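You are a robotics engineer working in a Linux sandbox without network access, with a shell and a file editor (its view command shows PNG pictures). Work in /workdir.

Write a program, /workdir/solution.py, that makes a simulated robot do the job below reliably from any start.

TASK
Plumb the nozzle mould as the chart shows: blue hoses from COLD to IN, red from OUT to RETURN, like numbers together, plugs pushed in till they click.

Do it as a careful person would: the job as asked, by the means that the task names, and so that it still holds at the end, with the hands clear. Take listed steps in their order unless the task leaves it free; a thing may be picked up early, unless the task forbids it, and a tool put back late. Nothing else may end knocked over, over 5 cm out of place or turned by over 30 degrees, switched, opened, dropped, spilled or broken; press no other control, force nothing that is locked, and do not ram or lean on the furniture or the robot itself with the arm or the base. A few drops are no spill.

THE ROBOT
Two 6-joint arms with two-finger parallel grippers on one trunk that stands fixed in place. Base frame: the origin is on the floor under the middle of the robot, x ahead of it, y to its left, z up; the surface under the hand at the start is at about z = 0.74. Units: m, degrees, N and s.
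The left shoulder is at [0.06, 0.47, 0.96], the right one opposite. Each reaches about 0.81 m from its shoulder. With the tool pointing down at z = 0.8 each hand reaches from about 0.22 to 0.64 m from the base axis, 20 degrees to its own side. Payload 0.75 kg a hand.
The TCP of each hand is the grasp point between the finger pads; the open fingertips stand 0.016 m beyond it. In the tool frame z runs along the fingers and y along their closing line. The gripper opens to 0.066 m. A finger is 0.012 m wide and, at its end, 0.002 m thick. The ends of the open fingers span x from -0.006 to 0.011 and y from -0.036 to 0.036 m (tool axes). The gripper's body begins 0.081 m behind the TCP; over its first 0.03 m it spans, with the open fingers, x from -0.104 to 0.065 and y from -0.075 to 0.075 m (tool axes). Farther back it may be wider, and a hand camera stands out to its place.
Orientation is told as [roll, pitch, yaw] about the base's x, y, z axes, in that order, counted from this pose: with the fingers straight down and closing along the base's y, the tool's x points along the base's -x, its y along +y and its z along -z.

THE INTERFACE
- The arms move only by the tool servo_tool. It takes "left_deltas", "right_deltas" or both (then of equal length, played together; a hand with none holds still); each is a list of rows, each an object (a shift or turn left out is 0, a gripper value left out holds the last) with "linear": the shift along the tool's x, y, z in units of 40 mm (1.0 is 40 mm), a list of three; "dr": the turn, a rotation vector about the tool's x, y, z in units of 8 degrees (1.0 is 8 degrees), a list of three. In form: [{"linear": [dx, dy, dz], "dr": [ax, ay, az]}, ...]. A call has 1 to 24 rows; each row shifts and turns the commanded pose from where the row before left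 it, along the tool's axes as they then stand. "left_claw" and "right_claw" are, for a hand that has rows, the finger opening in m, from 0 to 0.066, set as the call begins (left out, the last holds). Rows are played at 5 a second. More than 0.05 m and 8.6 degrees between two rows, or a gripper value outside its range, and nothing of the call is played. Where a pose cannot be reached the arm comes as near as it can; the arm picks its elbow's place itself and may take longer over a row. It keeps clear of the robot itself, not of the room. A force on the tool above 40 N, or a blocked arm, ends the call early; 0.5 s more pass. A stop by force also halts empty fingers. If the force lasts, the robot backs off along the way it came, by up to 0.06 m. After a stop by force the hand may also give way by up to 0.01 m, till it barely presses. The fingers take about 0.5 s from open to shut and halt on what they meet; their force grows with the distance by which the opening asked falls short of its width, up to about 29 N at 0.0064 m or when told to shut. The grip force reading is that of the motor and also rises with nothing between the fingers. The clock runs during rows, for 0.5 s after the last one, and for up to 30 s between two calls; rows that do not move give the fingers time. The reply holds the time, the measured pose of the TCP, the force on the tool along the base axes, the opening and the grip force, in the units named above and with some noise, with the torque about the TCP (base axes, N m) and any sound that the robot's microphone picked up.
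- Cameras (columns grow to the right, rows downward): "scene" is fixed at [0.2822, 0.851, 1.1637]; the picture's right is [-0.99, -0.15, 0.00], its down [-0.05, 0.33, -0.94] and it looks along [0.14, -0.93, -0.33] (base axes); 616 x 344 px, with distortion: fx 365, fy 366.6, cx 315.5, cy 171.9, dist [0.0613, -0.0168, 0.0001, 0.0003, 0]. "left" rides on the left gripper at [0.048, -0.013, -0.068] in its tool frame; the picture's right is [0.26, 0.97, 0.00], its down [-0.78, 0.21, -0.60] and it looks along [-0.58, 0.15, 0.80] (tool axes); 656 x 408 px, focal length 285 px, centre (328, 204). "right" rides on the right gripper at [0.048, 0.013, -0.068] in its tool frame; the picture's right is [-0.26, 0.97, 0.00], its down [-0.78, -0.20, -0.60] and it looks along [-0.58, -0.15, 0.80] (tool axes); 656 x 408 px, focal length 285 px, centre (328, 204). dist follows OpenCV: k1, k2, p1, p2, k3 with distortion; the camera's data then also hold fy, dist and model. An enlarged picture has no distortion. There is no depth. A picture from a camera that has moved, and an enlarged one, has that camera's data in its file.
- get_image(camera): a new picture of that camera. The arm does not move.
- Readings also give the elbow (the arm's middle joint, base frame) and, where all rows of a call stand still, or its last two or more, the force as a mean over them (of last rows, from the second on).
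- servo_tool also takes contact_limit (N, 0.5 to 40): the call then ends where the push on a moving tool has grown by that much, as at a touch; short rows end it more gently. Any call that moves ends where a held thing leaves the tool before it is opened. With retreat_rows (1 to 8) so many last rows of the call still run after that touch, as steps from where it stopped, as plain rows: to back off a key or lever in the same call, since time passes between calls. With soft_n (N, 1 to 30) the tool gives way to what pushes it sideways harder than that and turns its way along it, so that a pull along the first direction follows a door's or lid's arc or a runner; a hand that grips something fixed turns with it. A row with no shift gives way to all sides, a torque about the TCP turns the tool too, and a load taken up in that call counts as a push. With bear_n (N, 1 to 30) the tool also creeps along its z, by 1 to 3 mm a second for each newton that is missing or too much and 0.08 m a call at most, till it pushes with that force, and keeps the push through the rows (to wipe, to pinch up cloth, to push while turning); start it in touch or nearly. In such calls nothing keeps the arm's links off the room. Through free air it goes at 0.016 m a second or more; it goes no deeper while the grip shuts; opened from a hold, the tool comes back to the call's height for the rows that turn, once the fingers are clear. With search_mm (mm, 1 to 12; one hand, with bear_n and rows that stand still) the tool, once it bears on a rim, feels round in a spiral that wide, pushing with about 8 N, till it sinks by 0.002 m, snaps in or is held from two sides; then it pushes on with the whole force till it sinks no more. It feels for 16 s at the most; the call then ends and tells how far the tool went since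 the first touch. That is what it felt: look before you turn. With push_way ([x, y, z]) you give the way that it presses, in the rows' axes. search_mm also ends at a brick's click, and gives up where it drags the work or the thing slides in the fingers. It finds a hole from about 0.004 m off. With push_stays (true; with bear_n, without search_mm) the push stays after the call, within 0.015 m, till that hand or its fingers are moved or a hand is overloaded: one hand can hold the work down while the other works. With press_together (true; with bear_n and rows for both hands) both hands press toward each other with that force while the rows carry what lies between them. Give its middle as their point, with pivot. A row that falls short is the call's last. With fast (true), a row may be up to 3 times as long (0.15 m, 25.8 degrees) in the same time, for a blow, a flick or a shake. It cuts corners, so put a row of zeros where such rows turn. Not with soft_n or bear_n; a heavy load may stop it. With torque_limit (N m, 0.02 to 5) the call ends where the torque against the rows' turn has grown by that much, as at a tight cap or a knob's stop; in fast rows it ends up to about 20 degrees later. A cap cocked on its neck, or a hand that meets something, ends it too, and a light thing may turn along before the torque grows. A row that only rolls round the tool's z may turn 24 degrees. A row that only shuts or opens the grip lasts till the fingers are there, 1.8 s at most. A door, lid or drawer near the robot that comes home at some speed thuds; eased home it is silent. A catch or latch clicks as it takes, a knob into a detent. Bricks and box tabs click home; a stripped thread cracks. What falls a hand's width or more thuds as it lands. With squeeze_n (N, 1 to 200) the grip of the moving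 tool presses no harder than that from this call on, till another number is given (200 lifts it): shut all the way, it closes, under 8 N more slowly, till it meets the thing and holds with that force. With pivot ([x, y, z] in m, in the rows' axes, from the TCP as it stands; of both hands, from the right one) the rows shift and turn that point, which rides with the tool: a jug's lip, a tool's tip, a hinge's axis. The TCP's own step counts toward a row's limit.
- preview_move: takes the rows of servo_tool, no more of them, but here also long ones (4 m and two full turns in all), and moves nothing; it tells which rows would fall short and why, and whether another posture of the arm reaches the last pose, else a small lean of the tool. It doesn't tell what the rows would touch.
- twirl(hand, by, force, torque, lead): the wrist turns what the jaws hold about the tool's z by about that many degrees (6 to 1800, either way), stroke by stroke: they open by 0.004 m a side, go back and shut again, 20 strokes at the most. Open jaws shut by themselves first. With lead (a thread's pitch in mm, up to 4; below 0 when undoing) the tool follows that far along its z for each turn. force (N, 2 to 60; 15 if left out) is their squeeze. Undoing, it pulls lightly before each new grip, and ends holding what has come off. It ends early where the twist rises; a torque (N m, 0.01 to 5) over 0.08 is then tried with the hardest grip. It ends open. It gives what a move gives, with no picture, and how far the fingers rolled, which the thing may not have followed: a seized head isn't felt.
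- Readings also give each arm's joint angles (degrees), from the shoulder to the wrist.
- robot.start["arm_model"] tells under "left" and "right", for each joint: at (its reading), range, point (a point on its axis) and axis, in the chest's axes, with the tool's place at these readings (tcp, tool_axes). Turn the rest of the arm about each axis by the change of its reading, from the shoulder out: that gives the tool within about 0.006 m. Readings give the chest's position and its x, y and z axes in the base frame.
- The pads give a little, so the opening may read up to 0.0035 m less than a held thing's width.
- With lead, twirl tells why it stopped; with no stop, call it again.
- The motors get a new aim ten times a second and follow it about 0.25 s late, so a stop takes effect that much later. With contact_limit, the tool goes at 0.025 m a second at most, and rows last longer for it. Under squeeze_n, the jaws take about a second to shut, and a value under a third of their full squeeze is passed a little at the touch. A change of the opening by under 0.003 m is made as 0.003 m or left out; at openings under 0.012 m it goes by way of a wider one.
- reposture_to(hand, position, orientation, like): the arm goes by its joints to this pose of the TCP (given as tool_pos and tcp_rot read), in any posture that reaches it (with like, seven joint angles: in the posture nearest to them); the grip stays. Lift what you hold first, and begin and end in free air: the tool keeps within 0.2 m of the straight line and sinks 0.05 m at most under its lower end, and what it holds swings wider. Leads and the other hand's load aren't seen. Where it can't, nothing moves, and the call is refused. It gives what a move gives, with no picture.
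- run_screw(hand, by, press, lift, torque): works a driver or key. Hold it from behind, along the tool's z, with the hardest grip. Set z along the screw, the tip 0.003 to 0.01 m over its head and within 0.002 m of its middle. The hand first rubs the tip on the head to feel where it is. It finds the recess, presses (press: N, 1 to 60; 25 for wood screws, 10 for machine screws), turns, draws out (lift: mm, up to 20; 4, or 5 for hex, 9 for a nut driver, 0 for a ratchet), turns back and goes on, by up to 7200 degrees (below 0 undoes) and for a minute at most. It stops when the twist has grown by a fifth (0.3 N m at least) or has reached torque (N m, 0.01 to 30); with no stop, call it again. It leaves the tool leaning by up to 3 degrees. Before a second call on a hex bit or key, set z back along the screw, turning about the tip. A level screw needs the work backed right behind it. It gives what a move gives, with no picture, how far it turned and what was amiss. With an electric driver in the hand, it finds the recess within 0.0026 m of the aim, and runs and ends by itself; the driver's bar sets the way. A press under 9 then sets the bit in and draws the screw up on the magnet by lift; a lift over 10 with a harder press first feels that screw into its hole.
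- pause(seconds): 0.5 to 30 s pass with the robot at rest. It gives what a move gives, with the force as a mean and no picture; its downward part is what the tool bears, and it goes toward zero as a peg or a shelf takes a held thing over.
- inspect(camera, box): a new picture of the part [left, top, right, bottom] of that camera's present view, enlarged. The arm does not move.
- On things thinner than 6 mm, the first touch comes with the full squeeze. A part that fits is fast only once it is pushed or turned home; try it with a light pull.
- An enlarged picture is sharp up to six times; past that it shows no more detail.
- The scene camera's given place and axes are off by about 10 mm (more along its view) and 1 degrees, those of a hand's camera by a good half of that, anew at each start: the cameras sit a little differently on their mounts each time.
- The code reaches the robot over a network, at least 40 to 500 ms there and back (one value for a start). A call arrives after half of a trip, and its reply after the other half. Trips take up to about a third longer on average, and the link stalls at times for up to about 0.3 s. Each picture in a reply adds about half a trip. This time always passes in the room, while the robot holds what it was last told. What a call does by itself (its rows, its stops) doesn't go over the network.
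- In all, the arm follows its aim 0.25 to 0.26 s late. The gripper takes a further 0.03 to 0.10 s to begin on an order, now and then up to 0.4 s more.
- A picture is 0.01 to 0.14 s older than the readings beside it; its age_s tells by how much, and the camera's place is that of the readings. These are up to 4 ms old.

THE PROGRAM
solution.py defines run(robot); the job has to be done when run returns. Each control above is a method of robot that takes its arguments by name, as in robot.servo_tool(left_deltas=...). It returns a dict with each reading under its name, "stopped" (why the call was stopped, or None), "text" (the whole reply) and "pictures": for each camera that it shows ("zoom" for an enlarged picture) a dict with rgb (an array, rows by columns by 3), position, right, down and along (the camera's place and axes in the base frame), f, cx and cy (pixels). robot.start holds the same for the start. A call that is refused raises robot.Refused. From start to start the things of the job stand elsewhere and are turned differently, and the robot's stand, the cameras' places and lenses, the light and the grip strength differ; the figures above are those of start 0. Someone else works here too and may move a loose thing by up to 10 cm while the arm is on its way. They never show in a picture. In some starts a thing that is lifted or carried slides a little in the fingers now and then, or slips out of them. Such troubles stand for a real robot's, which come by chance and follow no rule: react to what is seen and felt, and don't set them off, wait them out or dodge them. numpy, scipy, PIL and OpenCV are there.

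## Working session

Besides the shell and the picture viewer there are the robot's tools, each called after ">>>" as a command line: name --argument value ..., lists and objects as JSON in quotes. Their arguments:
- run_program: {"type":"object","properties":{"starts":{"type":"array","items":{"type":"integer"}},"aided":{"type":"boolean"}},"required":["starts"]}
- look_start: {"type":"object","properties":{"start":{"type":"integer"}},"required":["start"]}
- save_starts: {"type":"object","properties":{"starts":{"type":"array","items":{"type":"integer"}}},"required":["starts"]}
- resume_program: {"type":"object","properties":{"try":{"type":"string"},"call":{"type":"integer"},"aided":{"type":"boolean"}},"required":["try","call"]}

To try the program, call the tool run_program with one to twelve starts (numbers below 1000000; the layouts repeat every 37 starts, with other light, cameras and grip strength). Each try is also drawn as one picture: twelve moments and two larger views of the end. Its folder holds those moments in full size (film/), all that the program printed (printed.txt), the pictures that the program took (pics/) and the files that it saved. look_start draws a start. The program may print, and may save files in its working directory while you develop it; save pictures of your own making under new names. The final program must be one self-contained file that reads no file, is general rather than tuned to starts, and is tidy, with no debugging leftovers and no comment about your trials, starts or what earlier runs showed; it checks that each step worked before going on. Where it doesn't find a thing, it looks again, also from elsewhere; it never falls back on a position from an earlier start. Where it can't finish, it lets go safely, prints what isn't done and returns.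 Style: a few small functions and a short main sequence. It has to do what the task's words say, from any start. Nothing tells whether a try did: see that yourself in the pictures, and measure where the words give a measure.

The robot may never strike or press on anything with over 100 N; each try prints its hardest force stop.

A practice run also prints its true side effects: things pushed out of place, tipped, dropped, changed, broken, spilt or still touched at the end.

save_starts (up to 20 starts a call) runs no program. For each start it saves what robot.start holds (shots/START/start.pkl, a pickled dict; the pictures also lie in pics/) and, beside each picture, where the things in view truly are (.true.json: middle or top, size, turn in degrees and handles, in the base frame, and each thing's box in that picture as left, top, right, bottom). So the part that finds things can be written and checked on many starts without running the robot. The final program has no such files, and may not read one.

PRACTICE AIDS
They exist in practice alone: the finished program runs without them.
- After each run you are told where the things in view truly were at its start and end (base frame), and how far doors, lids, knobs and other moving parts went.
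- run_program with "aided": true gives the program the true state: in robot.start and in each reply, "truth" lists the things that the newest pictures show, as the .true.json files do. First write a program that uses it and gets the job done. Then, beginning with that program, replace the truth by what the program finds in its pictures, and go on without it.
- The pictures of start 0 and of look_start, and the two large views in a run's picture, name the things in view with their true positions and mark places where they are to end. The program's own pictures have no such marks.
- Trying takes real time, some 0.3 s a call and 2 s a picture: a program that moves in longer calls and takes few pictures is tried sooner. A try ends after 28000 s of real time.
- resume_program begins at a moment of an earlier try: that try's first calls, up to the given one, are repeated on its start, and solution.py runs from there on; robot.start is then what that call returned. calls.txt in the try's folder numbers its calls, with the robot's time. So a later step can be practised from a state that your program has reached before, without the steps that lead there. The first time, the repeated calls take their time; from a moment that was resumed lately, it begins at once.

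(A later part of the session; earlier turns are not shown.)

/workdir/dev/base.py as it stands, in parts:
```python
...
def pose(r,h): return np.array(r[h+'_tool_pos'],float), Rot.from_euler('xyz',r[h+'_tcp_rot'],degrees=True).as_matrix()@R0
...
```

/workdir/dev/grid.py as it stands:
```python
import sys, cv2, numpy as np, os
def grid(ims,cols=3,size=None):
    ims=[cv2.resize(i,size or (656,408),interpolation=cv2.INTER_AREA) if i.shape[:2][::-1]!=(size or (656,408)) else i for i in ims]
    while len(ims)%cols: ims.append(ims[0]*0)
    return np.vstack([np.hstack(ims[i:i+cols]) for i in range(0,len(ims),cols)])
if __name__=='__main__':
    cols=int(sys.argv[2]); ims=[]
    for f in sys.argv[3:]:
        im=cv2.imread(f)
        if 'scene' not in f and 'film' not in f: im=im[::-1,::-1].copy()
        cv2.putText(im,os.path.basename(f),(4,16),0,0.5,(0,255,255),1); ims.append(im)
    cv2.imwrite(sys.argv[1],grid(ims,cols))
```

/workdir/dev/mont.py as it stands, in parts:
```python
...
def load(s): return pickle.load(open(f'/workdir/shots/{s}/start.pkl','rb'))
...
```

View /workdir/view/a.png

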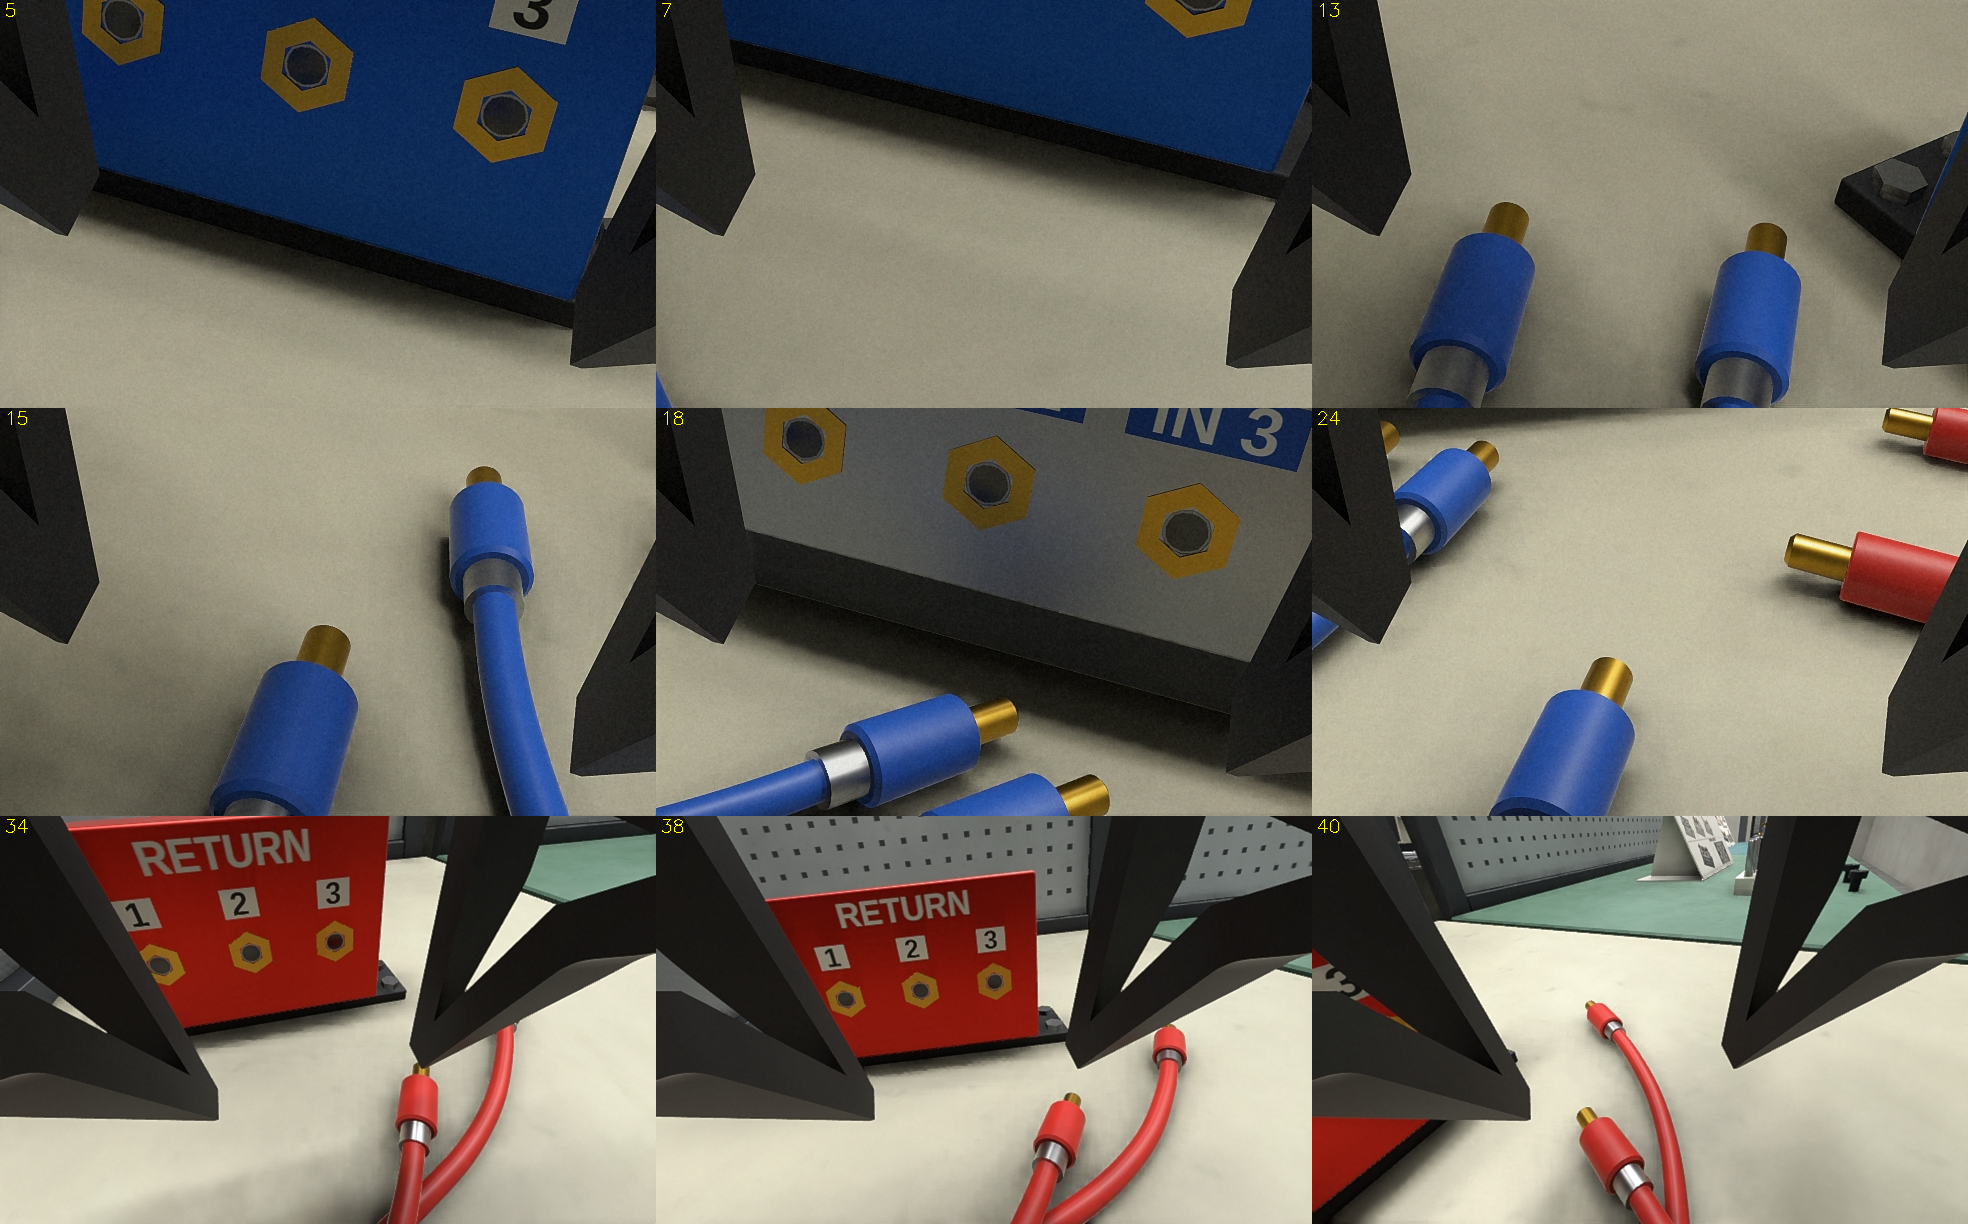

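```bash
cd /workdir; cat > dev/kin.py <<'EOF'
import numpy as np
from scipy.spatial.transform import Rotation as Rot
J=[0,1,3,4,5,6]
def rotm(w):
    return Rot.from_rotvec(w).as_matrix()
class Kin:
    def __init__(s,start,h):
        m=start['arm_model'][h]
        C=np.array(start['chest axes']).T; c=np.array(start['chest position'])
        s.at=np.radians(np.array(m['at'])[J]); s.lim=np.radians(np.array(m['range'])[J])
        s.pt=np.array(m['point'])[J]@C.T+c
        ax=np.array(m['axis'])[J]@C.T; s.ax=ax/np.linalg.norm(ax,axis=1)[:,None]
        s.p0=C@np.array(m['tcp'])+c; s.R0=Rot.from_matrix(C@np.array(m['tool_axes']).T).as_matrix()
    def fk(s,q,jac=False):
        R=np.eye(3); t=np.zeros(3); A=[];P=[]
        for i in range(6):
            A.append(R@s.ax[i]); P.append(R@s.pt[i]+t)
            Ri=rotm(s.ax[i]*(q[i]-s.at[i]))
            t=t+R@(s.pt[i]-Ri@s.pt[i]); R=R@Ri
        p=R@s.p0+t; Rt=R@s.R0
        if not jac: return p,Rt
        A=np.array(A);P=np.array(P)
        return p,Rt,np.vstack([np.cross(A,p-P).T,A.T])
    def ik(s,p,R,q,n=50):
        q=np.array(q,float)
        for _ in range(n):
            a,A,Jc=s.fk(q,True)
            e=np.r_[p-a,Rot.from_matrix(R@A.T).as_rotvec()]
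            if np.abs(e).max()<1e-6: break
            d=np.linalg.solve(Jc.T@Jc+1e-6*np.eye(6),Jc.T@e)
            q+=d*min(1,0.3/np.abs(d).max())
        return q,np.abs(e).max()
EOF
python3 - <<'EOF'
import pickle,sys,numpy as np
sys.path.insert(0,'dev')
from kin import *; from base import pose
st=pickle.load(open('shots/0/start.pkl','rb'))
L=pickle.load(open('runs/005_start0/log.pkl','rb'))
K={h:Kin(st,h) for h in('left','right')}
prev=None
for i,l in enumerate(L[:38]):
    if l['box']: continue
    h=l['hand']; q=np.radians(np.array(l['read'][h+'_joint angles'])[J])
    p,R=K[h].fk(q); pr,Rr=pose(l['read'],h)
    qc,e=K[h].ik(*l['cmd'],q)
    print(i,h[0],np.round((p-pr)*1000,1),np.round(np.degrees(q),0),'q-qc',np.round(np.degrees(q-qc),2),'dq',None if prev is None else np.round(np.degrees(qc-prev)))
    prev=qc
    pic=l['pic']
    if i in(0,4,27): print(Rr.T@(pic['position']-pr),Rr.T@pic['right'],Rr.T@pic['down'],Rr.T@pic['along'])
EOF
```

```text
0 l [-0.   0.4 -0.1] [42. 11. 96.  0. 72. 42.] q-qc [-0.07 -0.12 -0.52  0.27  0.21 -0.02] dq None
[ 0.0482 -0.0124 -0.0685] [0.2558 0.9667 0.0003] [-0.7757  0.2053 -0.5967] [-0.5769  0.1524  0.8025]
1 l [-0.1 -0.1  0.1] [ 34.   1. 118.  -9.  56.  59.] q-qc [-0.    0.53 -0.46  0.74  0.21 -0.43] dq [ -8. -11.  22. -10. -16.  17.]
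2 l [-0.   0.3 -0.3] [51. 23. 85. -6. 63. 34.] q-qc [ 0.06 -0.68  0.51  0.27  0.09  0.28] dq [ 17.  24. -34.   4.   7. -26.]
3 l [0.2 0.1 0.4] [ 44.  18. 116. -41.  31.  77.] q-qc [-0.15  0.69 -0.92  1.31  0.45 -1.23] dq [ -7.  -7.  32. -37. -32.  44.]
4 l [0.3 0.2 0.4] [ 36.  25. 112. -45.  24.  75.] q-qc [-0.05 -0.32  0.15  1.18  0.03 -0.55] dq [-7.  9. -5. -3. -6. -2.]
[ 0.0479 -0.0125 -0.069 ] [0.2554 0.9668 0.0008] [-0.775   0.2052 -0.5976] [-0.578   0.1521  0.8017]
6 l [-0.1 -0.1  0.1] [ 33.  30. 102. -13.  37.  42.] q-qc [ 0.01 -0.14  0.03  0.76 -0.07 -0.5 ] dq [ -4.   4. -10.  32.  12. -33.]
8 l [-0.2 -0.2 -0.1] [ 50.  35.  93. -39.  48.  96.] q-qc [-0.08 -0.83  0.94  0.12 -0.51  0.27] dq [ 17.   6. -10. -26.  11.  53.]
10 l [ 0.3 -0.2  0.6] [ 25.  20. 124. -15.   7.  19.] q-qc [ 0.78  0.25 -0.    1.17  0.38 -0.31] dq [-26. -17.  32.  23. -41. -76.]
12 l [-0.2  0.  -0. ] [ 27.  27. 108. -28.  40.  88.] q-qc [ 0.2  -0.38  0.41  0.93 -0.62 -0.8 ] dq [  3.   8. -16. -13.  34.  69.]
14 l [0.2 0.2 0.2] [ 32.  22. 122. -34.  35. 100.] q-qc [-0.27  0.92 -0.21  0.72 -0.58 -0.62] dq [ 5. -6. 15. -5. -5. 12.]
16 l [-0.1  0.   0.1] [ 58.  37.  81. -33.  51.  77.] q-qc [ 0.18 -0.59  0.27  0.11  0.38  0.02] dq [ 26.  16. -42.   1.  15. -23.]
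17 l [-0.4  0.  -0.3] [ 57.  55.  54. -30.  57.  70.] q-qc [ 0.43 -0.03 -0.27  0.17  0.59  0.1 ] dq [ -2.  18. -26.   4.   6.  -7.]
19 l [-0.1  0.1  0.1] [ 53.  47.  74. -27.  29.  79.] q-qc [ 0.16  1.37 -0.31  0.36  0.32 -0.2 ] dq [ -4.  -9.  21.   3. -28.   9.]
21 l [ 0.2 -0.1  0.4] [49. 46. 76. -9. 30. 16.] q-qc [ 0.05  1.26 -0.29  0.49  0.45 -0.11] dq [ -4.  -1.   2.  18.   1. -63.]
23 l [-0.2  0.4 -0.6] [57. 46. 72. -8. 42. 21.] q-qc [ 0.22 -0.61  0.47  0.11  0.13 -0.35] dq [ 7.  2. -5.  1. 13.  6.]
25 l [-0.3 -0.  -0.3] [ 37.  26. 112. -46.  24.  77.] q-qc [ 0.45  0.78  0.35 -0.02 -0.27  0.85] dq [-20. -21.  40. -38. -18.  54.]
27 l [-0.2  0.1 -0.3] [42. 12. 98.  0. 71. 42.] q-qc [-0.07  0.38  1.48  0.17 -0.69 -0.02] dq [  5. -14. -15.  46.  48. -34.]
[ 0.0482 -0.0123 -0.0687] [0.2553 0.9668 0.0005] [-0.7757  0.2052 -0.5967] [-0.5771  0.152   0.8024]
28 r [-0.2 -0.1 -0.1] [ 21.  -4. 116.   0.  68.  20.] q-qc [ 0.58 -0.23  0.14  0.38 -0.35  0.43] dq [-22. -15.  19.  -0.  -4. -22.]
29 r [ 0.4 -0.4  0. ] [  5.  -9. 130.  -4.  51.  27.] q-qc [ 0.34  1.12 -0.02  1.1  -0.55 -0.62] dq [-15.  -6.  14.  -5. -17.   8.]
30 r [-0.   0.4  0.3] [ 34.   4. 113.  -2.  53.  16.] q-qc [-0.37 -0.36  0.01  0.62  0.15 -0.49] dq [ 30.  14. -17.   2.   2. -11.]
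31 r [-0.1 -0.2  0.1] [ 20.   4. 135. -40.  14.  56.] q-qc [ 0.41 -0.33 -0.26  1.25 -0.25 -0.58] dq [-15.   0.  23. -38. -39.  40.]
32 r [-0.2  0.  -0.1] [ 13.  17. 129. -48.   8.  59.] q-qc [ 0.28 -0.49  1.07  0.6  -0.55  0.19] dq [-6. 13. -8. -8. -6.  3.]
34 r [0.1 0.2 0.3] [ 11.  21. 118.  -4.  27.  15.] q-qc [ 0.26 -0.39  0.85  1.73 -0.4  -1.28] dq [ -2.   4. -11.  42.  19. -43.]
36 r [ 0.4 -0.   0.4] [ 33.  22. 120. -52.  30.  97.] q-qc [-0.35  0.    0.39  0.53 -0.8  -0.56] dq [ 22.   0.   3. -46.   3.  81.]
```

```bash
cd /workdir; cat > dev/vis.py <<'EOF'
import numpy as np, cv2
from scipy.ndimage import map_coordinates
from scipy.optimize import least_squares
from scipy.spatial.transform import Rotation as Rot
def unit(v): return v/np.linalg.norm(v,axis=-1,keepdims=True)
class View:
    def __init__(s,pic):
        s.o=np.array(pic['position'],float); s.R=Rot.from_matrix(np.array([pic['right'],pic['down'],pic['along']]).T).as_matrix()
        s.f=pic['f']; s.c=np.array([pic['cx'],pic['cy']])-0.5
        s.rgb=pic['rgb']
        r,g,b=cv2.split(cv2.GaussianBlur(pic['rgb'].astype(np.float32),(0,0),0.8))
        s.map={'blue':(b-r)/(b+r+20),'red':(r-g)/(r+g+20),'brass':(g-b)/(g+b+20)}
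    def px(s,P):
        X=(np.asarray(P)-s.o)@s.R
        return X[...,:2]/np.maximum(X[...,2:],1e-3)*s.f+s.c
    def ray(s,uv):
        uv=np.asarray(uv,float)
        return unit(np.concatenate([(uv-s.c)/s.f,np.ones(uv.shape[:-1]+(1,))],-1)@s.R.T)
    def at(s,name,uv):
        return map_coordinates(s.map[name],[uv[...,1],uv[...,0]],order=1,cval=np.nan)
def edges(v,name,uv,n,reach,mind=0.15):
    t=np.arange(-reach-2,reach+2.01,0.5)
    pr=v.at(name,uv[:,None]+t[None,:,None]*n[:,None])
    g=np.nan_to_num(pr[:,:-6]-pr[:,6:]); t=t[3:-3]
    k=np.clip(np.argmax(g*(1-0.3*np.abs(t)/reach),1),1,len(t)-2); i=np.arange(len(k))
    a,b,c=g[i,k-1],g[i,k],g[i,k+1]
    d=t[k]+0.5*np.clip(0.5*(a-c)/np.minimum(a-2*b+c,-1e-6),-1,1)
    return uv+d[:,None]*n,(b>mind)&(pr[i,k]>0.25)
def cyl(o,c,a,s0,s1,r,ends=(1,1),sides=None):
    w=o-c; e1=w-(w@a)*a; d=np.linalg.norm(e1); e1/=d; e2=np.cross(a,e1); f0=np.arccos(min(r/d,1))
    P=[];N=[]
    for sg in(1,-1):
        rad=np.cos(f0)*e1+sg*np.sin(f0)*e2
        for s in np.linspace(*(sides or (s0,s1)),10)[1:-1]: P.append(c+s*a+r*rad); N.append((rad,a))
    for s,sg,use in((s0,-1,ends[0]),(s1,1,ends[1])):
        if not use: continue
        facing=(w@a-s)*sg>0
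        for f in (np.linspace(f0,2*np.pi-f0,14) if facing else np.linspace(-f0,f0,14))[1:-1]:
            rad=np.cos(f)*e1+np.sin(f)*e2
            P.append(c+s*a+r*rad); N.append((rad+sg*a,np.cross(a,rad)))
    N=np.array(N)
    return np.array(P),N[:,0],N[:,1]
def normals(v,P,out,tan):
    uv=v.px(P); t=unit(v.px(P+1e-4*tan)-uv); n=t[:,::-1]*[1,-1]
    n*=np.sign((n*(v.px(P+1e-4*out)-uv)).sum(1))[:,None]
    return uv,n
def sockets(v):
    m=((v.map['brass']>0.27)&(v.map['red']<0.35)).astype(np.uint8)
    cs,hi=cv2.findContours(m,cv2.RETR_CCOMP,cv2.CHAIN_APPROX_NONE); out=[]
    for c,h in zip(cs,hi[0] if cs else []):
        if h[3]<0 and h[2]>=0 and cv2.contourArea(c)>40:
            M=cv2.moments(c); k=h[2]; ks=[]
            while k>=0: ks.append(k); k=hi[0][k][0]
            k=max(ks,key=lambda k:cv2.contourArea(cs[k])); Mi=cv2.moments(cs[k])
            if Mi['m00']<0.1*M['m00']: continue
            a=np.array([M['m10'],M['m01']])/M['m00']; b=np.array([Mi['m10'],Mi['m01']])/Mi['m00']
            if np.linalg.norm(a-b)<0.04*np.sqrt(M['m00'])+0.3: out.append((a,M['m00']))
    return out
EOF
cat > dev/ba1.py <<'EOF'
import pickle,sys,numpy as np
sys.path.insert(0,'dev')
from vis import *; from kin import *; from base import pose
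L=pickle.load(open('runs/005_start0/log.pkl','rb'))
for i,l in enumerate(L):
    v=View(l['pic']); s=sockets(v)
    if not s: continue
    out=[]
    for uv,a in sorted(s,key=lambda x:-x[0][0]):
        r=v.ray(uv); d=np.sqrt(2.598*0.009**2*abs(r[0])/a/abs(r@v.R[:,2])**3)*v.f
        out.append(np.round((v.o+r*d)*1000).astype(int).tolist())
    print(i,l['hand'][0],out)
EOF
python3 dev/ba1.py
```

```text
0 l [[561, 259, 756], [549, 211, 767]]
2 l [[523, 61, 795], [518, -16, 797]]
3 l [[554, 305, 783], [547, 260, 785], [540, 218, 787]]
4 l [[545, 300, 786], [543, 260, 785], [539, 220, 786]]
5 l [[530, 257, 791], [528, 220, 790]]
6 l [[540, 296, 784], [537, 255, 784], [533, 216, 786]]
8 l [[552, 300, 786], [552, 258, 784], [548, 213, 784]]
10 l [[540, 304, 782], [537, 264, 782], [537, 224, 780]]
11 l [[526, 304, 787], [524, 268, 787], [523, 232, 786]]
16 l [[533, 59, 791], [536, 19, 788]]
17 l [[536, 48, 790], [537, 11, 788], [531, -27, 789]]
18 l [[527, 9, 792], [525, -27, 792]]
19 l [[537, 47, 788], [538, 9, 786], [532, -28, 787], [527, -135, 785]]
20 l [[526, -27, 789]]
21 l [[533, 16, 784], [531, -20, 784], [529, -57, 783], [529, -95, 781]]
23 l [[519, -28, 786], [519, -66, 785], [520, -104, 783], [522, -144, 781]]
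25 l [[543, 299, 786], [542, 259, 785], [539, 220, 785]]
26 l [[528, 220, 789]]
27 l [[554, 257, 764], [545, 210, 771]]
28 r [[496, -327, 837], [493, -362, 837], [492, -397, 836]]
30 r [[540, -83, 798], [527, -134, 806], [523, -177, 807]]
31 r [[502, -334, 809], [503, -370, 807], [504, -406, 804]]
32 r [[511, -375, 799], [511, -411, 798]]
33 r [[510, -376, 800], [512, -411, 797]]
34 r [[515, -376, 803], [515, -412, 801]]
36 r [[509, -315, 795], [508, -350, 794], [505, -384, 793]]
37 r [[507, -314, 796]]
38 r [[512, -347, 800], [511, -382, 799], [511, -418, 798]]
44 r [[518, -86, 805], [518, -160, 801]]
45 r [[527, -116, 796]]
46 r [[525, -115, 798]]
47 r [[529, -46, 800], [527, -119, 797]]
48 r [[525, -118, 798]]
49 r [[528, -96, 796], [526, -133, 795]]
51 r [[524, -10, 797], [523, -49, 796], [518, -89, 796]]
53 r [[514, -326, 798], [514, -362, 796], [513, -397, 795]]
54 r [[513, -361, 797]]
55 r [[497, -310, 836], [496, -345, 834], [495, -380, 833]]
```

```bash
cd /workdir; cat > dev/ba2.py <<'EOF'
import pickle,sys,numpy as np,json
sys.path.insert(0,'dev')
from vis import *; from kin import *; from base import pose
from grid import grid
np.set_printoptions(precision=2,suppress=True,linewidth=200)
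L=pickle.load(open('runs/005_start0/log.pkl','rb'))
pl={}
for l in L:
    for t in (l['truth'] if isinstance(l['truth'],list) else l['truth']['things']):
        if 'plug' in t['name']:
            a=np.radians(t['yaw']+90); pl[tuple(t['centre'])]=(t['name'].split()[0],np.array(t['centre']),np.array([np.cos(a),np.sin(a),0]))
pl=list(pl.values()); print(len(pl))
ims=[]
for i in [0,3,4,14,17,23,28,31,34]:
    v=View(L[i]['pic']); im=v.rgb[...,::-1].copy()
    for col,c,a in pl:
        for s0,s1,r in((-.019,.006,.008),(.006,.019,.0037)):
            P,_,_=cyl(v.o,c,a,s0,s1,r)
            for u in v.px(P):
                if abs(u).max()<2000: cv2.circle(im,(int(u[0]),int(u[1])),0,(0,255,0))
    ims.append(im[::-1,::-1])
cv2.imwrite('view/a.png',grid(ims,3))
EOF
python3 dev/ba2.py
```

```text
10
```

View /workdir/view/a.png

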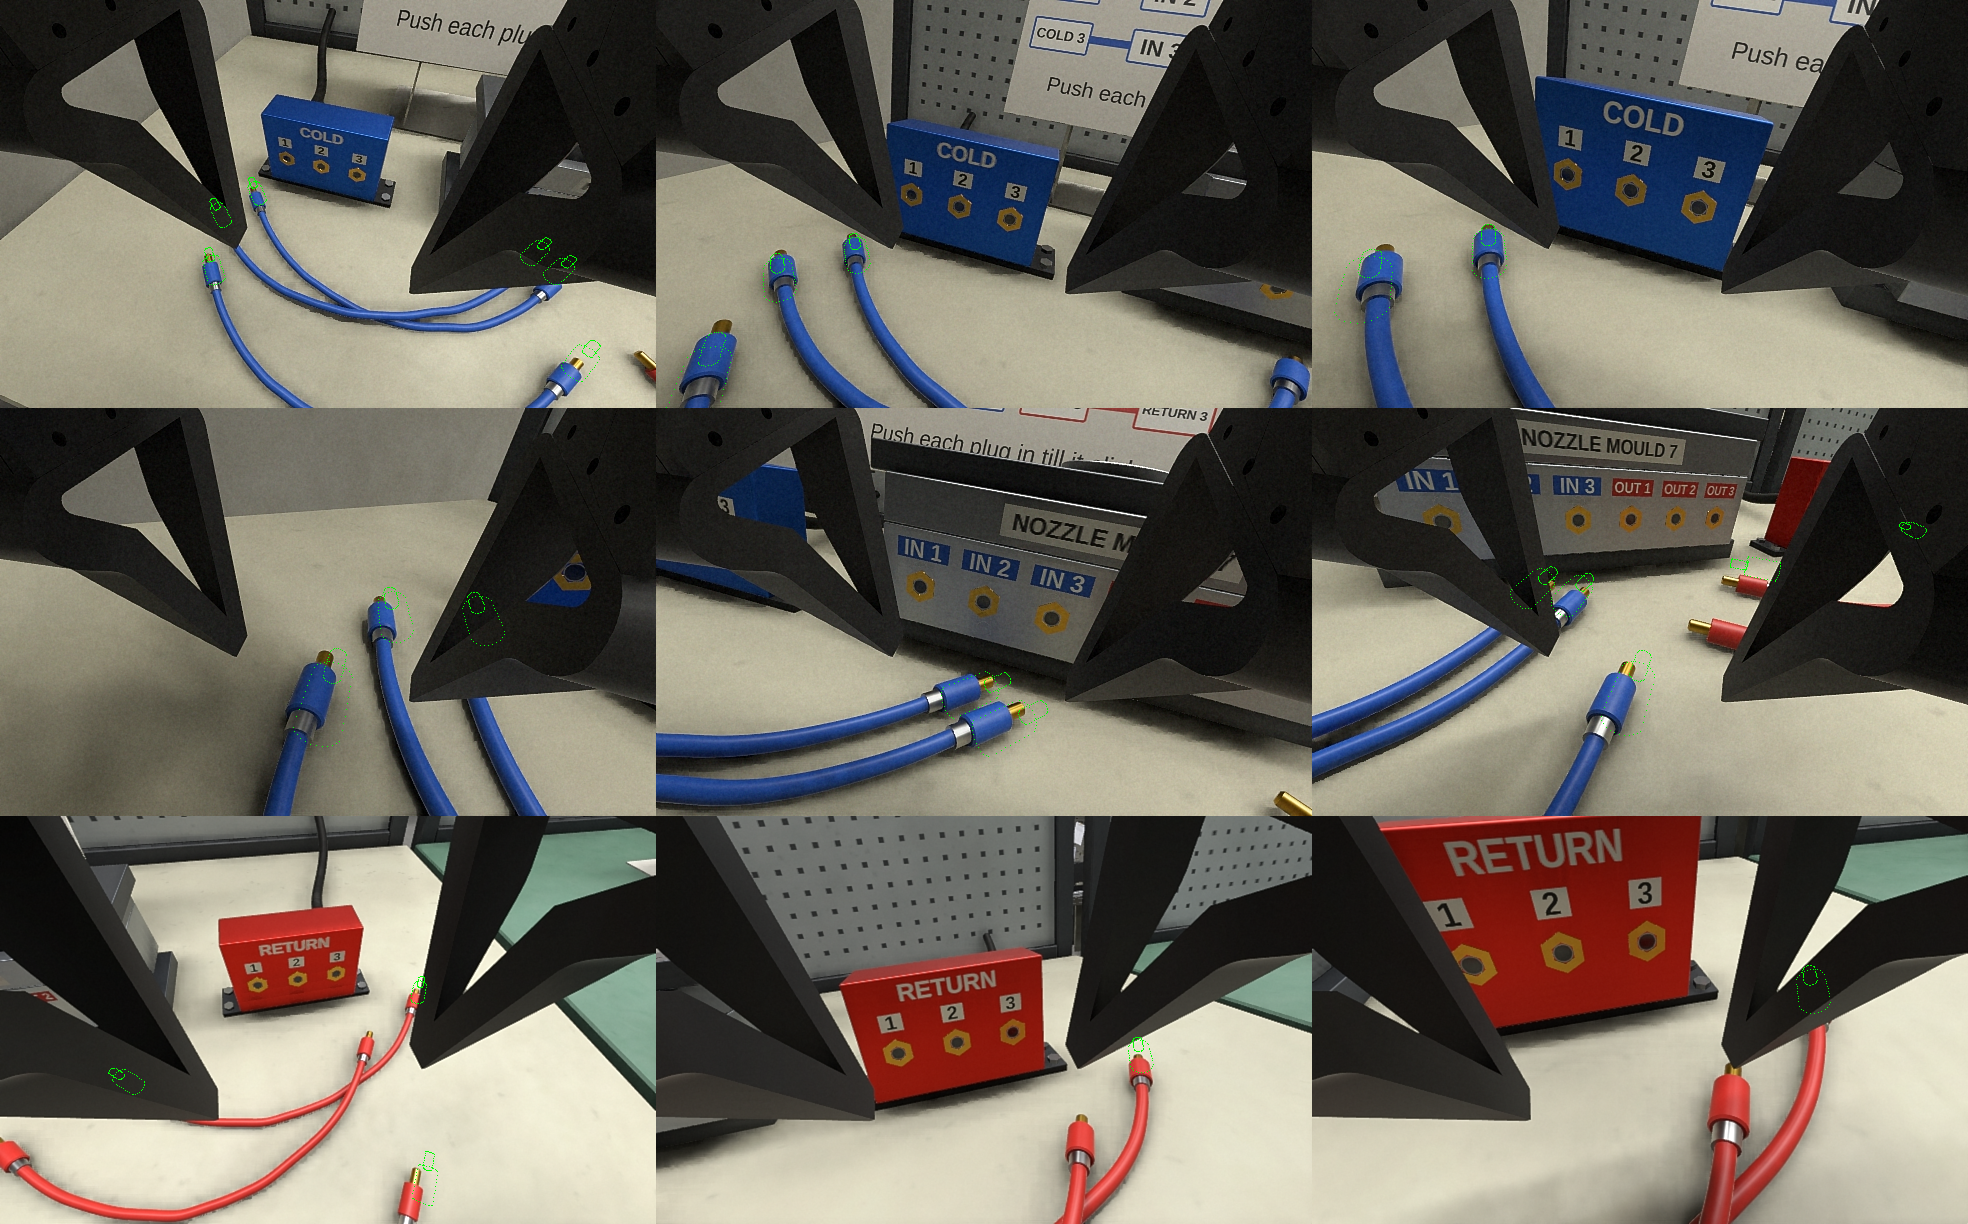

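```bash
cd /workdir; cat > dev/ba2.py <<'EOF'
import pickle,sys,numpy as np,json,copy
sys.path.insert(0,'dev')
from vis import *; from kin import *; from base import pose
from grid import grid
np.set_printoptions(precision=2,suppress=True,linewidth=200)
run=sys.argv[1]; st=pickle.load(open(f'shots/{sys.argv[2]}/start.pkl','rb'))
L=pickle.load(open(f'{run}/log.pkl','rb'))
pl={}
for l in L:
    for t in (l['truth'] if isinstance(l['truth'],list) else l['truth']['things']):
        if 'plug' in t['name']:
            a=np.radians(t['yaw']+90); pl[tuple(t['centre'])]=(t['name'].split()[0],np.array(t['centre']),np.array([np.cos(a),np.sin(a),0]))
pl=list(pl.values())
K={h:Kin(st,h) for h in('left','right')}
V=[View(l['pic']) for l in L]
# rough: body blobs next to brass
def noses(v):
    m=((v.map['brass']>0.3)&(v.map['red']<0.3)).astype(np.uint8)
    n,lab,stt,cen=cv2.connectedComponentsWithStats(m); out=[]
    for k in range(1,n):
        if stt[k,4]>15:
            ys,xs=np.nonzero(lab==k); h=cv2.convexHull(np.c_[xs,ys])
            if stt[k,4]>0.9*cv2.contourArea(h): out.append(cen[k])
    return np.array(out).reshape(-1,2)
def corr(i,x):
    l=L[i];h=l['hand'];v=copy.copy(V[i]);q=np.radians(np.array(l['read'][h+'_joint angles'])[J])
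    p,R=K[h].fk(q); p1,R1=K[h].fk(q+x[:6])
    v.o=p1+R1@(R.T@(v.o-p)+x[6:9]); v.R=R1@rotm(x[9:12])@R.T@v.R
    return v
X={}
for h in K:
    I=[i for i,l in enumerate(L) if l['hand']==h and not l['box']]
    N={i:noses(V[i]) for i in I}; x=np.zeros(12)
    for thr in(30,20,12,8,6):
        obs=[]
        for i in I:
            v=corr(i,x)
            for col,c,a in pl:
                if len(N[i]):
                    d=np.linalg.norm(N[i]-v.px(c+0.015*a),axis=1)
                    if d.min()<thr: obs.append((i,c+0.015*a,N[i][d.argmin()]))
        def res(x):
            vs={i:corr(i,x) for i in I}
            return np.r_[np.concatenate([vs[i].px(P)-u for i,P,u in obs]),x/np.r_[[.03]*6,[.005]*3,[.01]*3]]
        r=least_squares(res,x,loss='soft_l1',f_scale=2); x=r.x
        print(h,len(obs),np.median(abs(r.fun)),np.degrees(x[:6]),x[6:9]*1000,np.degrees(x[9:]))
    X[h]=x
ims=[]
for i in [0,3,4,14,17,23,28,31,34]:
    v=corr(i,X[L[i]['hand']]); im=v.rgb[...,::-1].copy()
    for col,c,a in pl:
        for s0,s1,r in((-.019,.006,.008),(.006,.019,.0037)):
            P,_,_=cyl(v.o,c,a,s0,s1,r)
            for u in v.px(P):
                if abs(u).max()<2000: cv2.circle(im,(int(u[0]),int(u[1])),0,(0,255,0))
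    ims.append(im[::-1,::-1])
cv2.imwrite('view/a.png',grid(ims,3))
pickle.dump(X,open('dev/X.pkl','wb'))
EOF
python3 dev/ba2.py runs/005_start0 0
```

```text
left 29 0.8675132504309886 [ 0.33  0.13  0.28 -0.09 -1.53  2.29] [  4.3   -2.88 -13.36] [-0.3  -1.01 -0.18]
left 33 0.9632792231016936 [ 0.41  0.12  0.22 -0.29 -1.26  2.6 ] [  4.45  -2.82 -13.93] [-0.05 -0.99 -0.2 ]
left 32 0.9491162863410494 [ 0.41  0.11  0.25 -0.21 -1.29  2.56] [  4.59  -2.86 -13.39] [-0.09 -1.17 -0.2 ]
left 31 0.8358044030662768 [ 0.45  0.04  0.22 -0.18 -1.25  2.54] [  5.7   -2.41 -12.53] [-0.13 -1.41 -0.2 ]
left 31 0.8358045578806639 [ 0.45  0.04  0.22 -0.18 -1.25  2.54] [  5.7   -2.41 -12.53] [-0.13 -1.41 -0.2 ]
right 8 0.5620643752049721 [-0.55  0.4  -0.9  -1.03  0.07 -1.73] [-1.59  2.37 -2.47] [ 2.09  0.54 -0.21]
right 13 1.0450172092239378 [-0.04 -0.08 -0.55 -1.54  0.91 -0.57] [-1.55 -0.65  3.7 ] [ 1.24 -0.68 -0.07]
right 13 1.0494137310670038 [ 0.09 -0.15 -0.58 -1.66  1.26 -0.32] [-1.55 -1.9   4.93] [ 0.87 -1.06 -0.03]
right 12 0.839318802046698 [-0.11 -0.07 -0.77 -1.67  1.19 -0.38] [0.43 0.01 4.39] [ 1.1  -1.02 -0.06]
right 12 0.839319012343033 [-0.11 -0.07 -0.77 -1.67  1.19 -0.38] [0.43 0.01 4.39] [ 1.1  -1.02 -0.06]
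```

View /workdir/view/a.png

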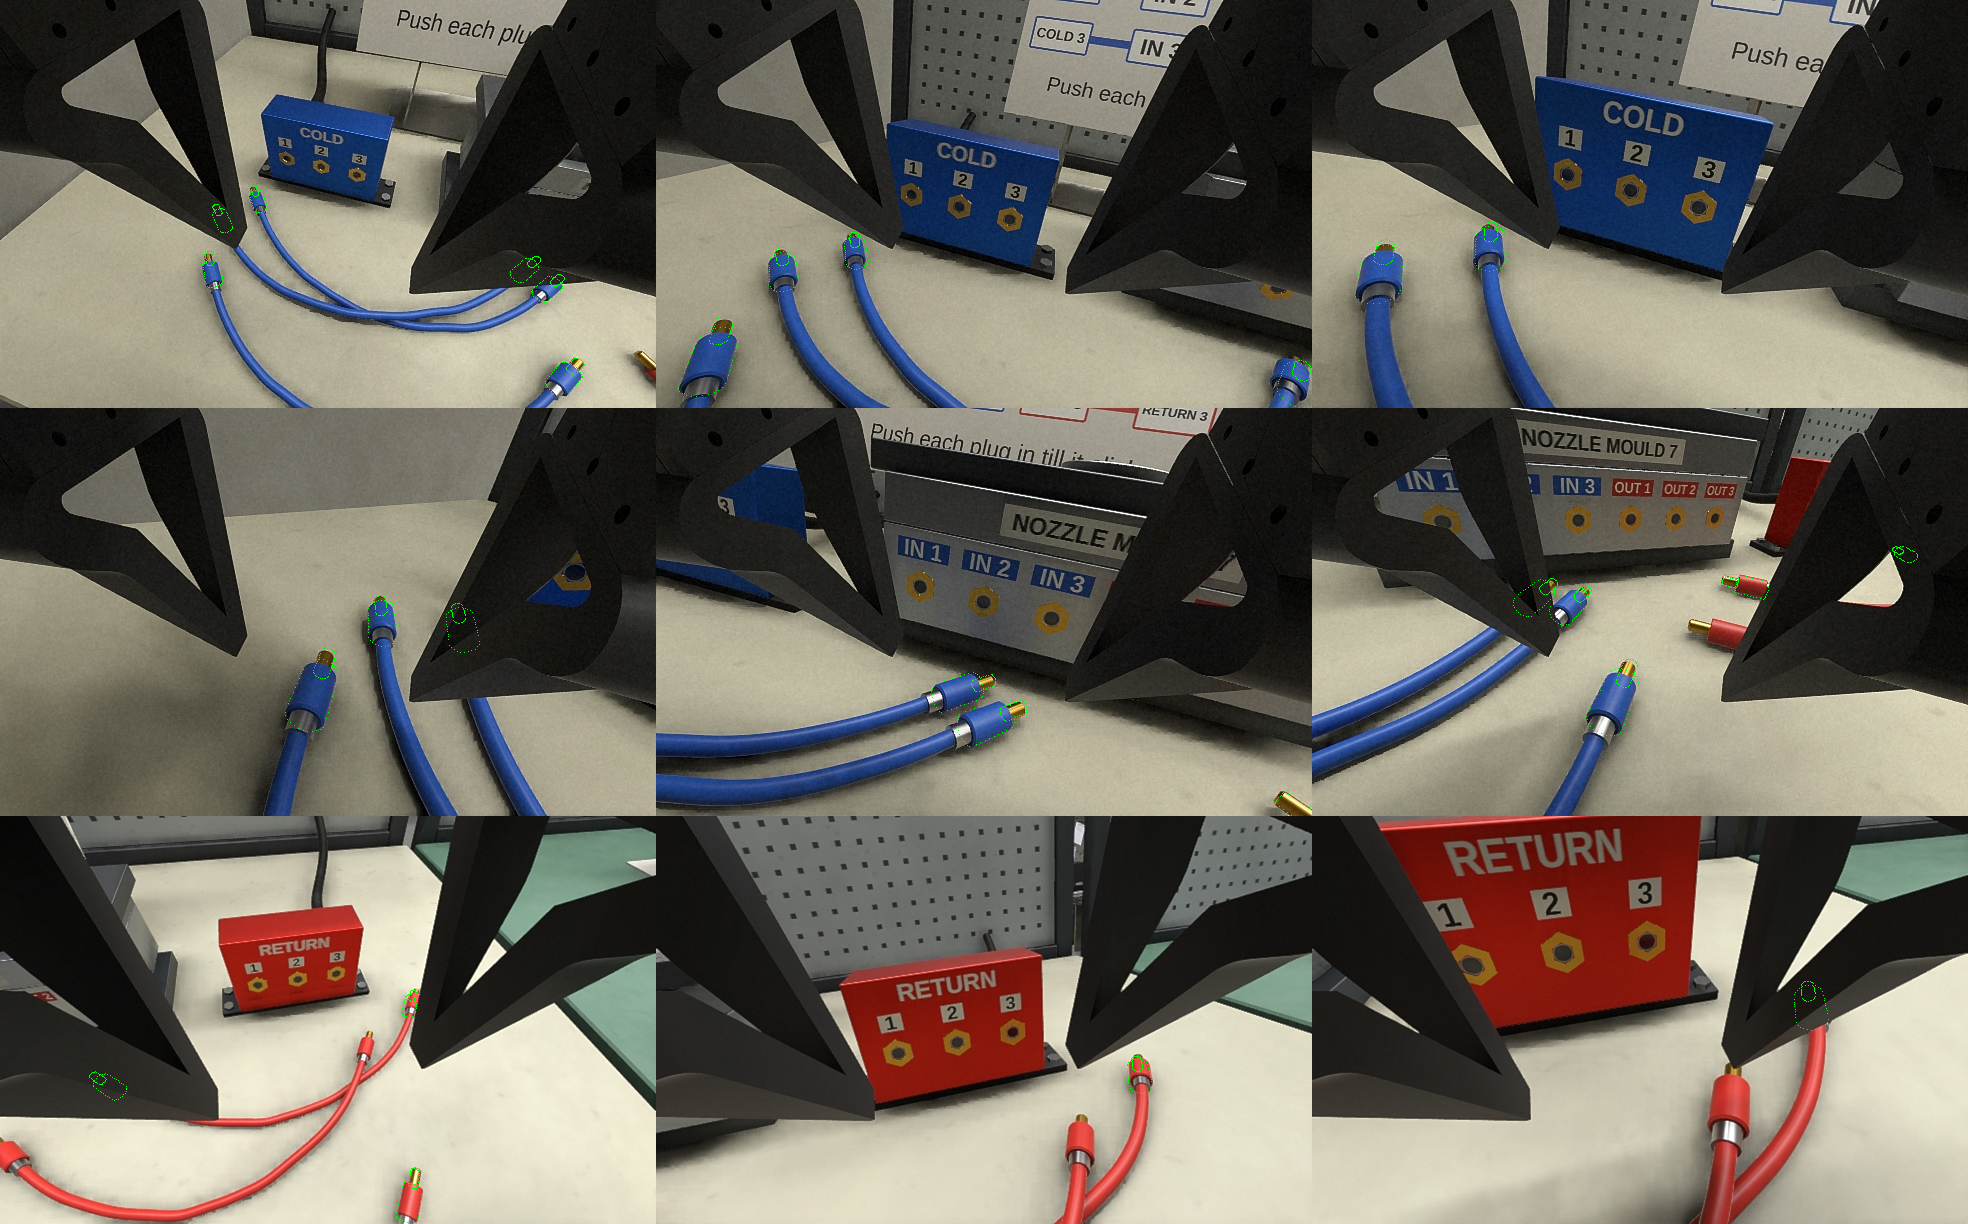

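```bash
cd /workdir; cat > dev/ba3.py <<'EOF'
import pickle,sys,numpy as np,json,copy
sys.path.insert(0,'dev')
from vis import *; from kin import *; from base import pose
from grid import grid
np.set_printoptions(precision=2,suppress=True,linewidth=200)
st=pickle.load(open(f'shots/0/start.pkl','rb'))
L=pickle.load(open(f'runs/005_start0/log.pkl','rb')); X=pickle.load(open('dev/X.pkl','rb'))
pl={}
for l in L:
    for t in (l['truth'] if isinstance(l['truth'],list) else l['truth']['things']):
        if 'plug' in t['name']:
            a=np.radians(t['yaw']+90); pl[tuple(t['centre'])]=(t['name'].split()[0],np.array(t['centre']),a)
pl=list(pl.values())
K={h:Kin(st,h) for h in('left','right')}
V=[View(l['pic']) for l in L]
grp=np.cumsum([l['box'] is None for l in L])-1; G=grp.max()+1
Q=[np.radians(np.array(l['read'][l['hand']+'_joint angles'])[J]) for l in L]
F=[K[l['hand']].fk(q,True) for l,q in zip(L,Q)]
def unpack(x):
    return dict(left=x[:12],right=x[12:24],dim=x[24:32],blk=x[32:44].reshape(3,4),pl=x[44:44+3*len(pl)].reshape(-1,3),im=x[44+3*len(pl):].reshape(-1,6))
def corr(i,u):
    l=L[i];h=l['hand'];v=copy.copy(V[i]);x=u[h]; e=u['im'][grp[i]]
    p,R,Jc=F[i]; d=Jc@x[:6]+e; p1=p+d[:3]; R1=rotm(d[3:])@R
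    v.o=p1+R1@(R.T@(v.o-p)+x[6:9]); v.R=R1@rotm(x[9:12])@R.T@v.R
    return v
def socks(u):
    out=[]
    for b,n in zip(u['blk'],(3,6,3)):
        t=np.array([-np.sin(b[3]),np.cos(b[3]),0])
        for k in range(n): out.append((b[:3]+t*(k-(n-1)/2)*-u['dim'][6 if n==3 else 7],t))
    return out
def plug(u,k):
    c=pl[k][1]+np.r_[u['pl'][k,:2],0]; a=pl[k][2]+u['pl'][k,2]
    return c,np.array([np.cos(a),np.sin(a),0])
x=np.r_[X['left'],X['right'],[.008,-.019,.006,.0037,.019,.0095,.04,.04],[.548,.262,.785,.1,.535,-.05,.785,0,.525,-.385,.785,0],np.zeros(3*len(pl)+6*G)]
S=[sockets(v) for v in V]
u=unpack(x)
for i in (4,17,19,23,31,34,44,47):
    v=corr(i,u); print(i,[np.round((v.o+v.ray(a)*np.sqrt(2.598*0.0095**2*abs(v.ray(a)[0])/A/abs(v.ray(a)@v.R[:,2])**3)*v.f)*1000) for a,A in S[i]])
EOF
python3 dev/ba3.py
```

```text
4 [array([541., 297., 792.]), array([540., 254., 793.]), array([537., 212., 794.])]
17 [array([530.,  45., 796.]), array([533.,   5., 795.]), array([528., -35., 797.])]
19 [array([530.,  47., 795.]), array([532.,   7., 794.]), array([528., -32., 796.]), array([ 528., -148.,  797.])]
23 [array([ 530., -154.,  796.]), array([ 527., -110.,  797.]), array([523., -68., 797.]), array([521., -28., 797.])]
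31 [array([ 523., -415.,  804.]), array([ 520., -376.,  806.]), array([ 520., -338.,  806.])]
34 [array([ 526., -417.,  800.]), array([ 525., -379.,  800.])]
44 [array([ 536., -169.,  801.]), array([535., -90., 802.])]
47 [array([ 539., -123.,  797.]), array([541., -46., 797.])]
```

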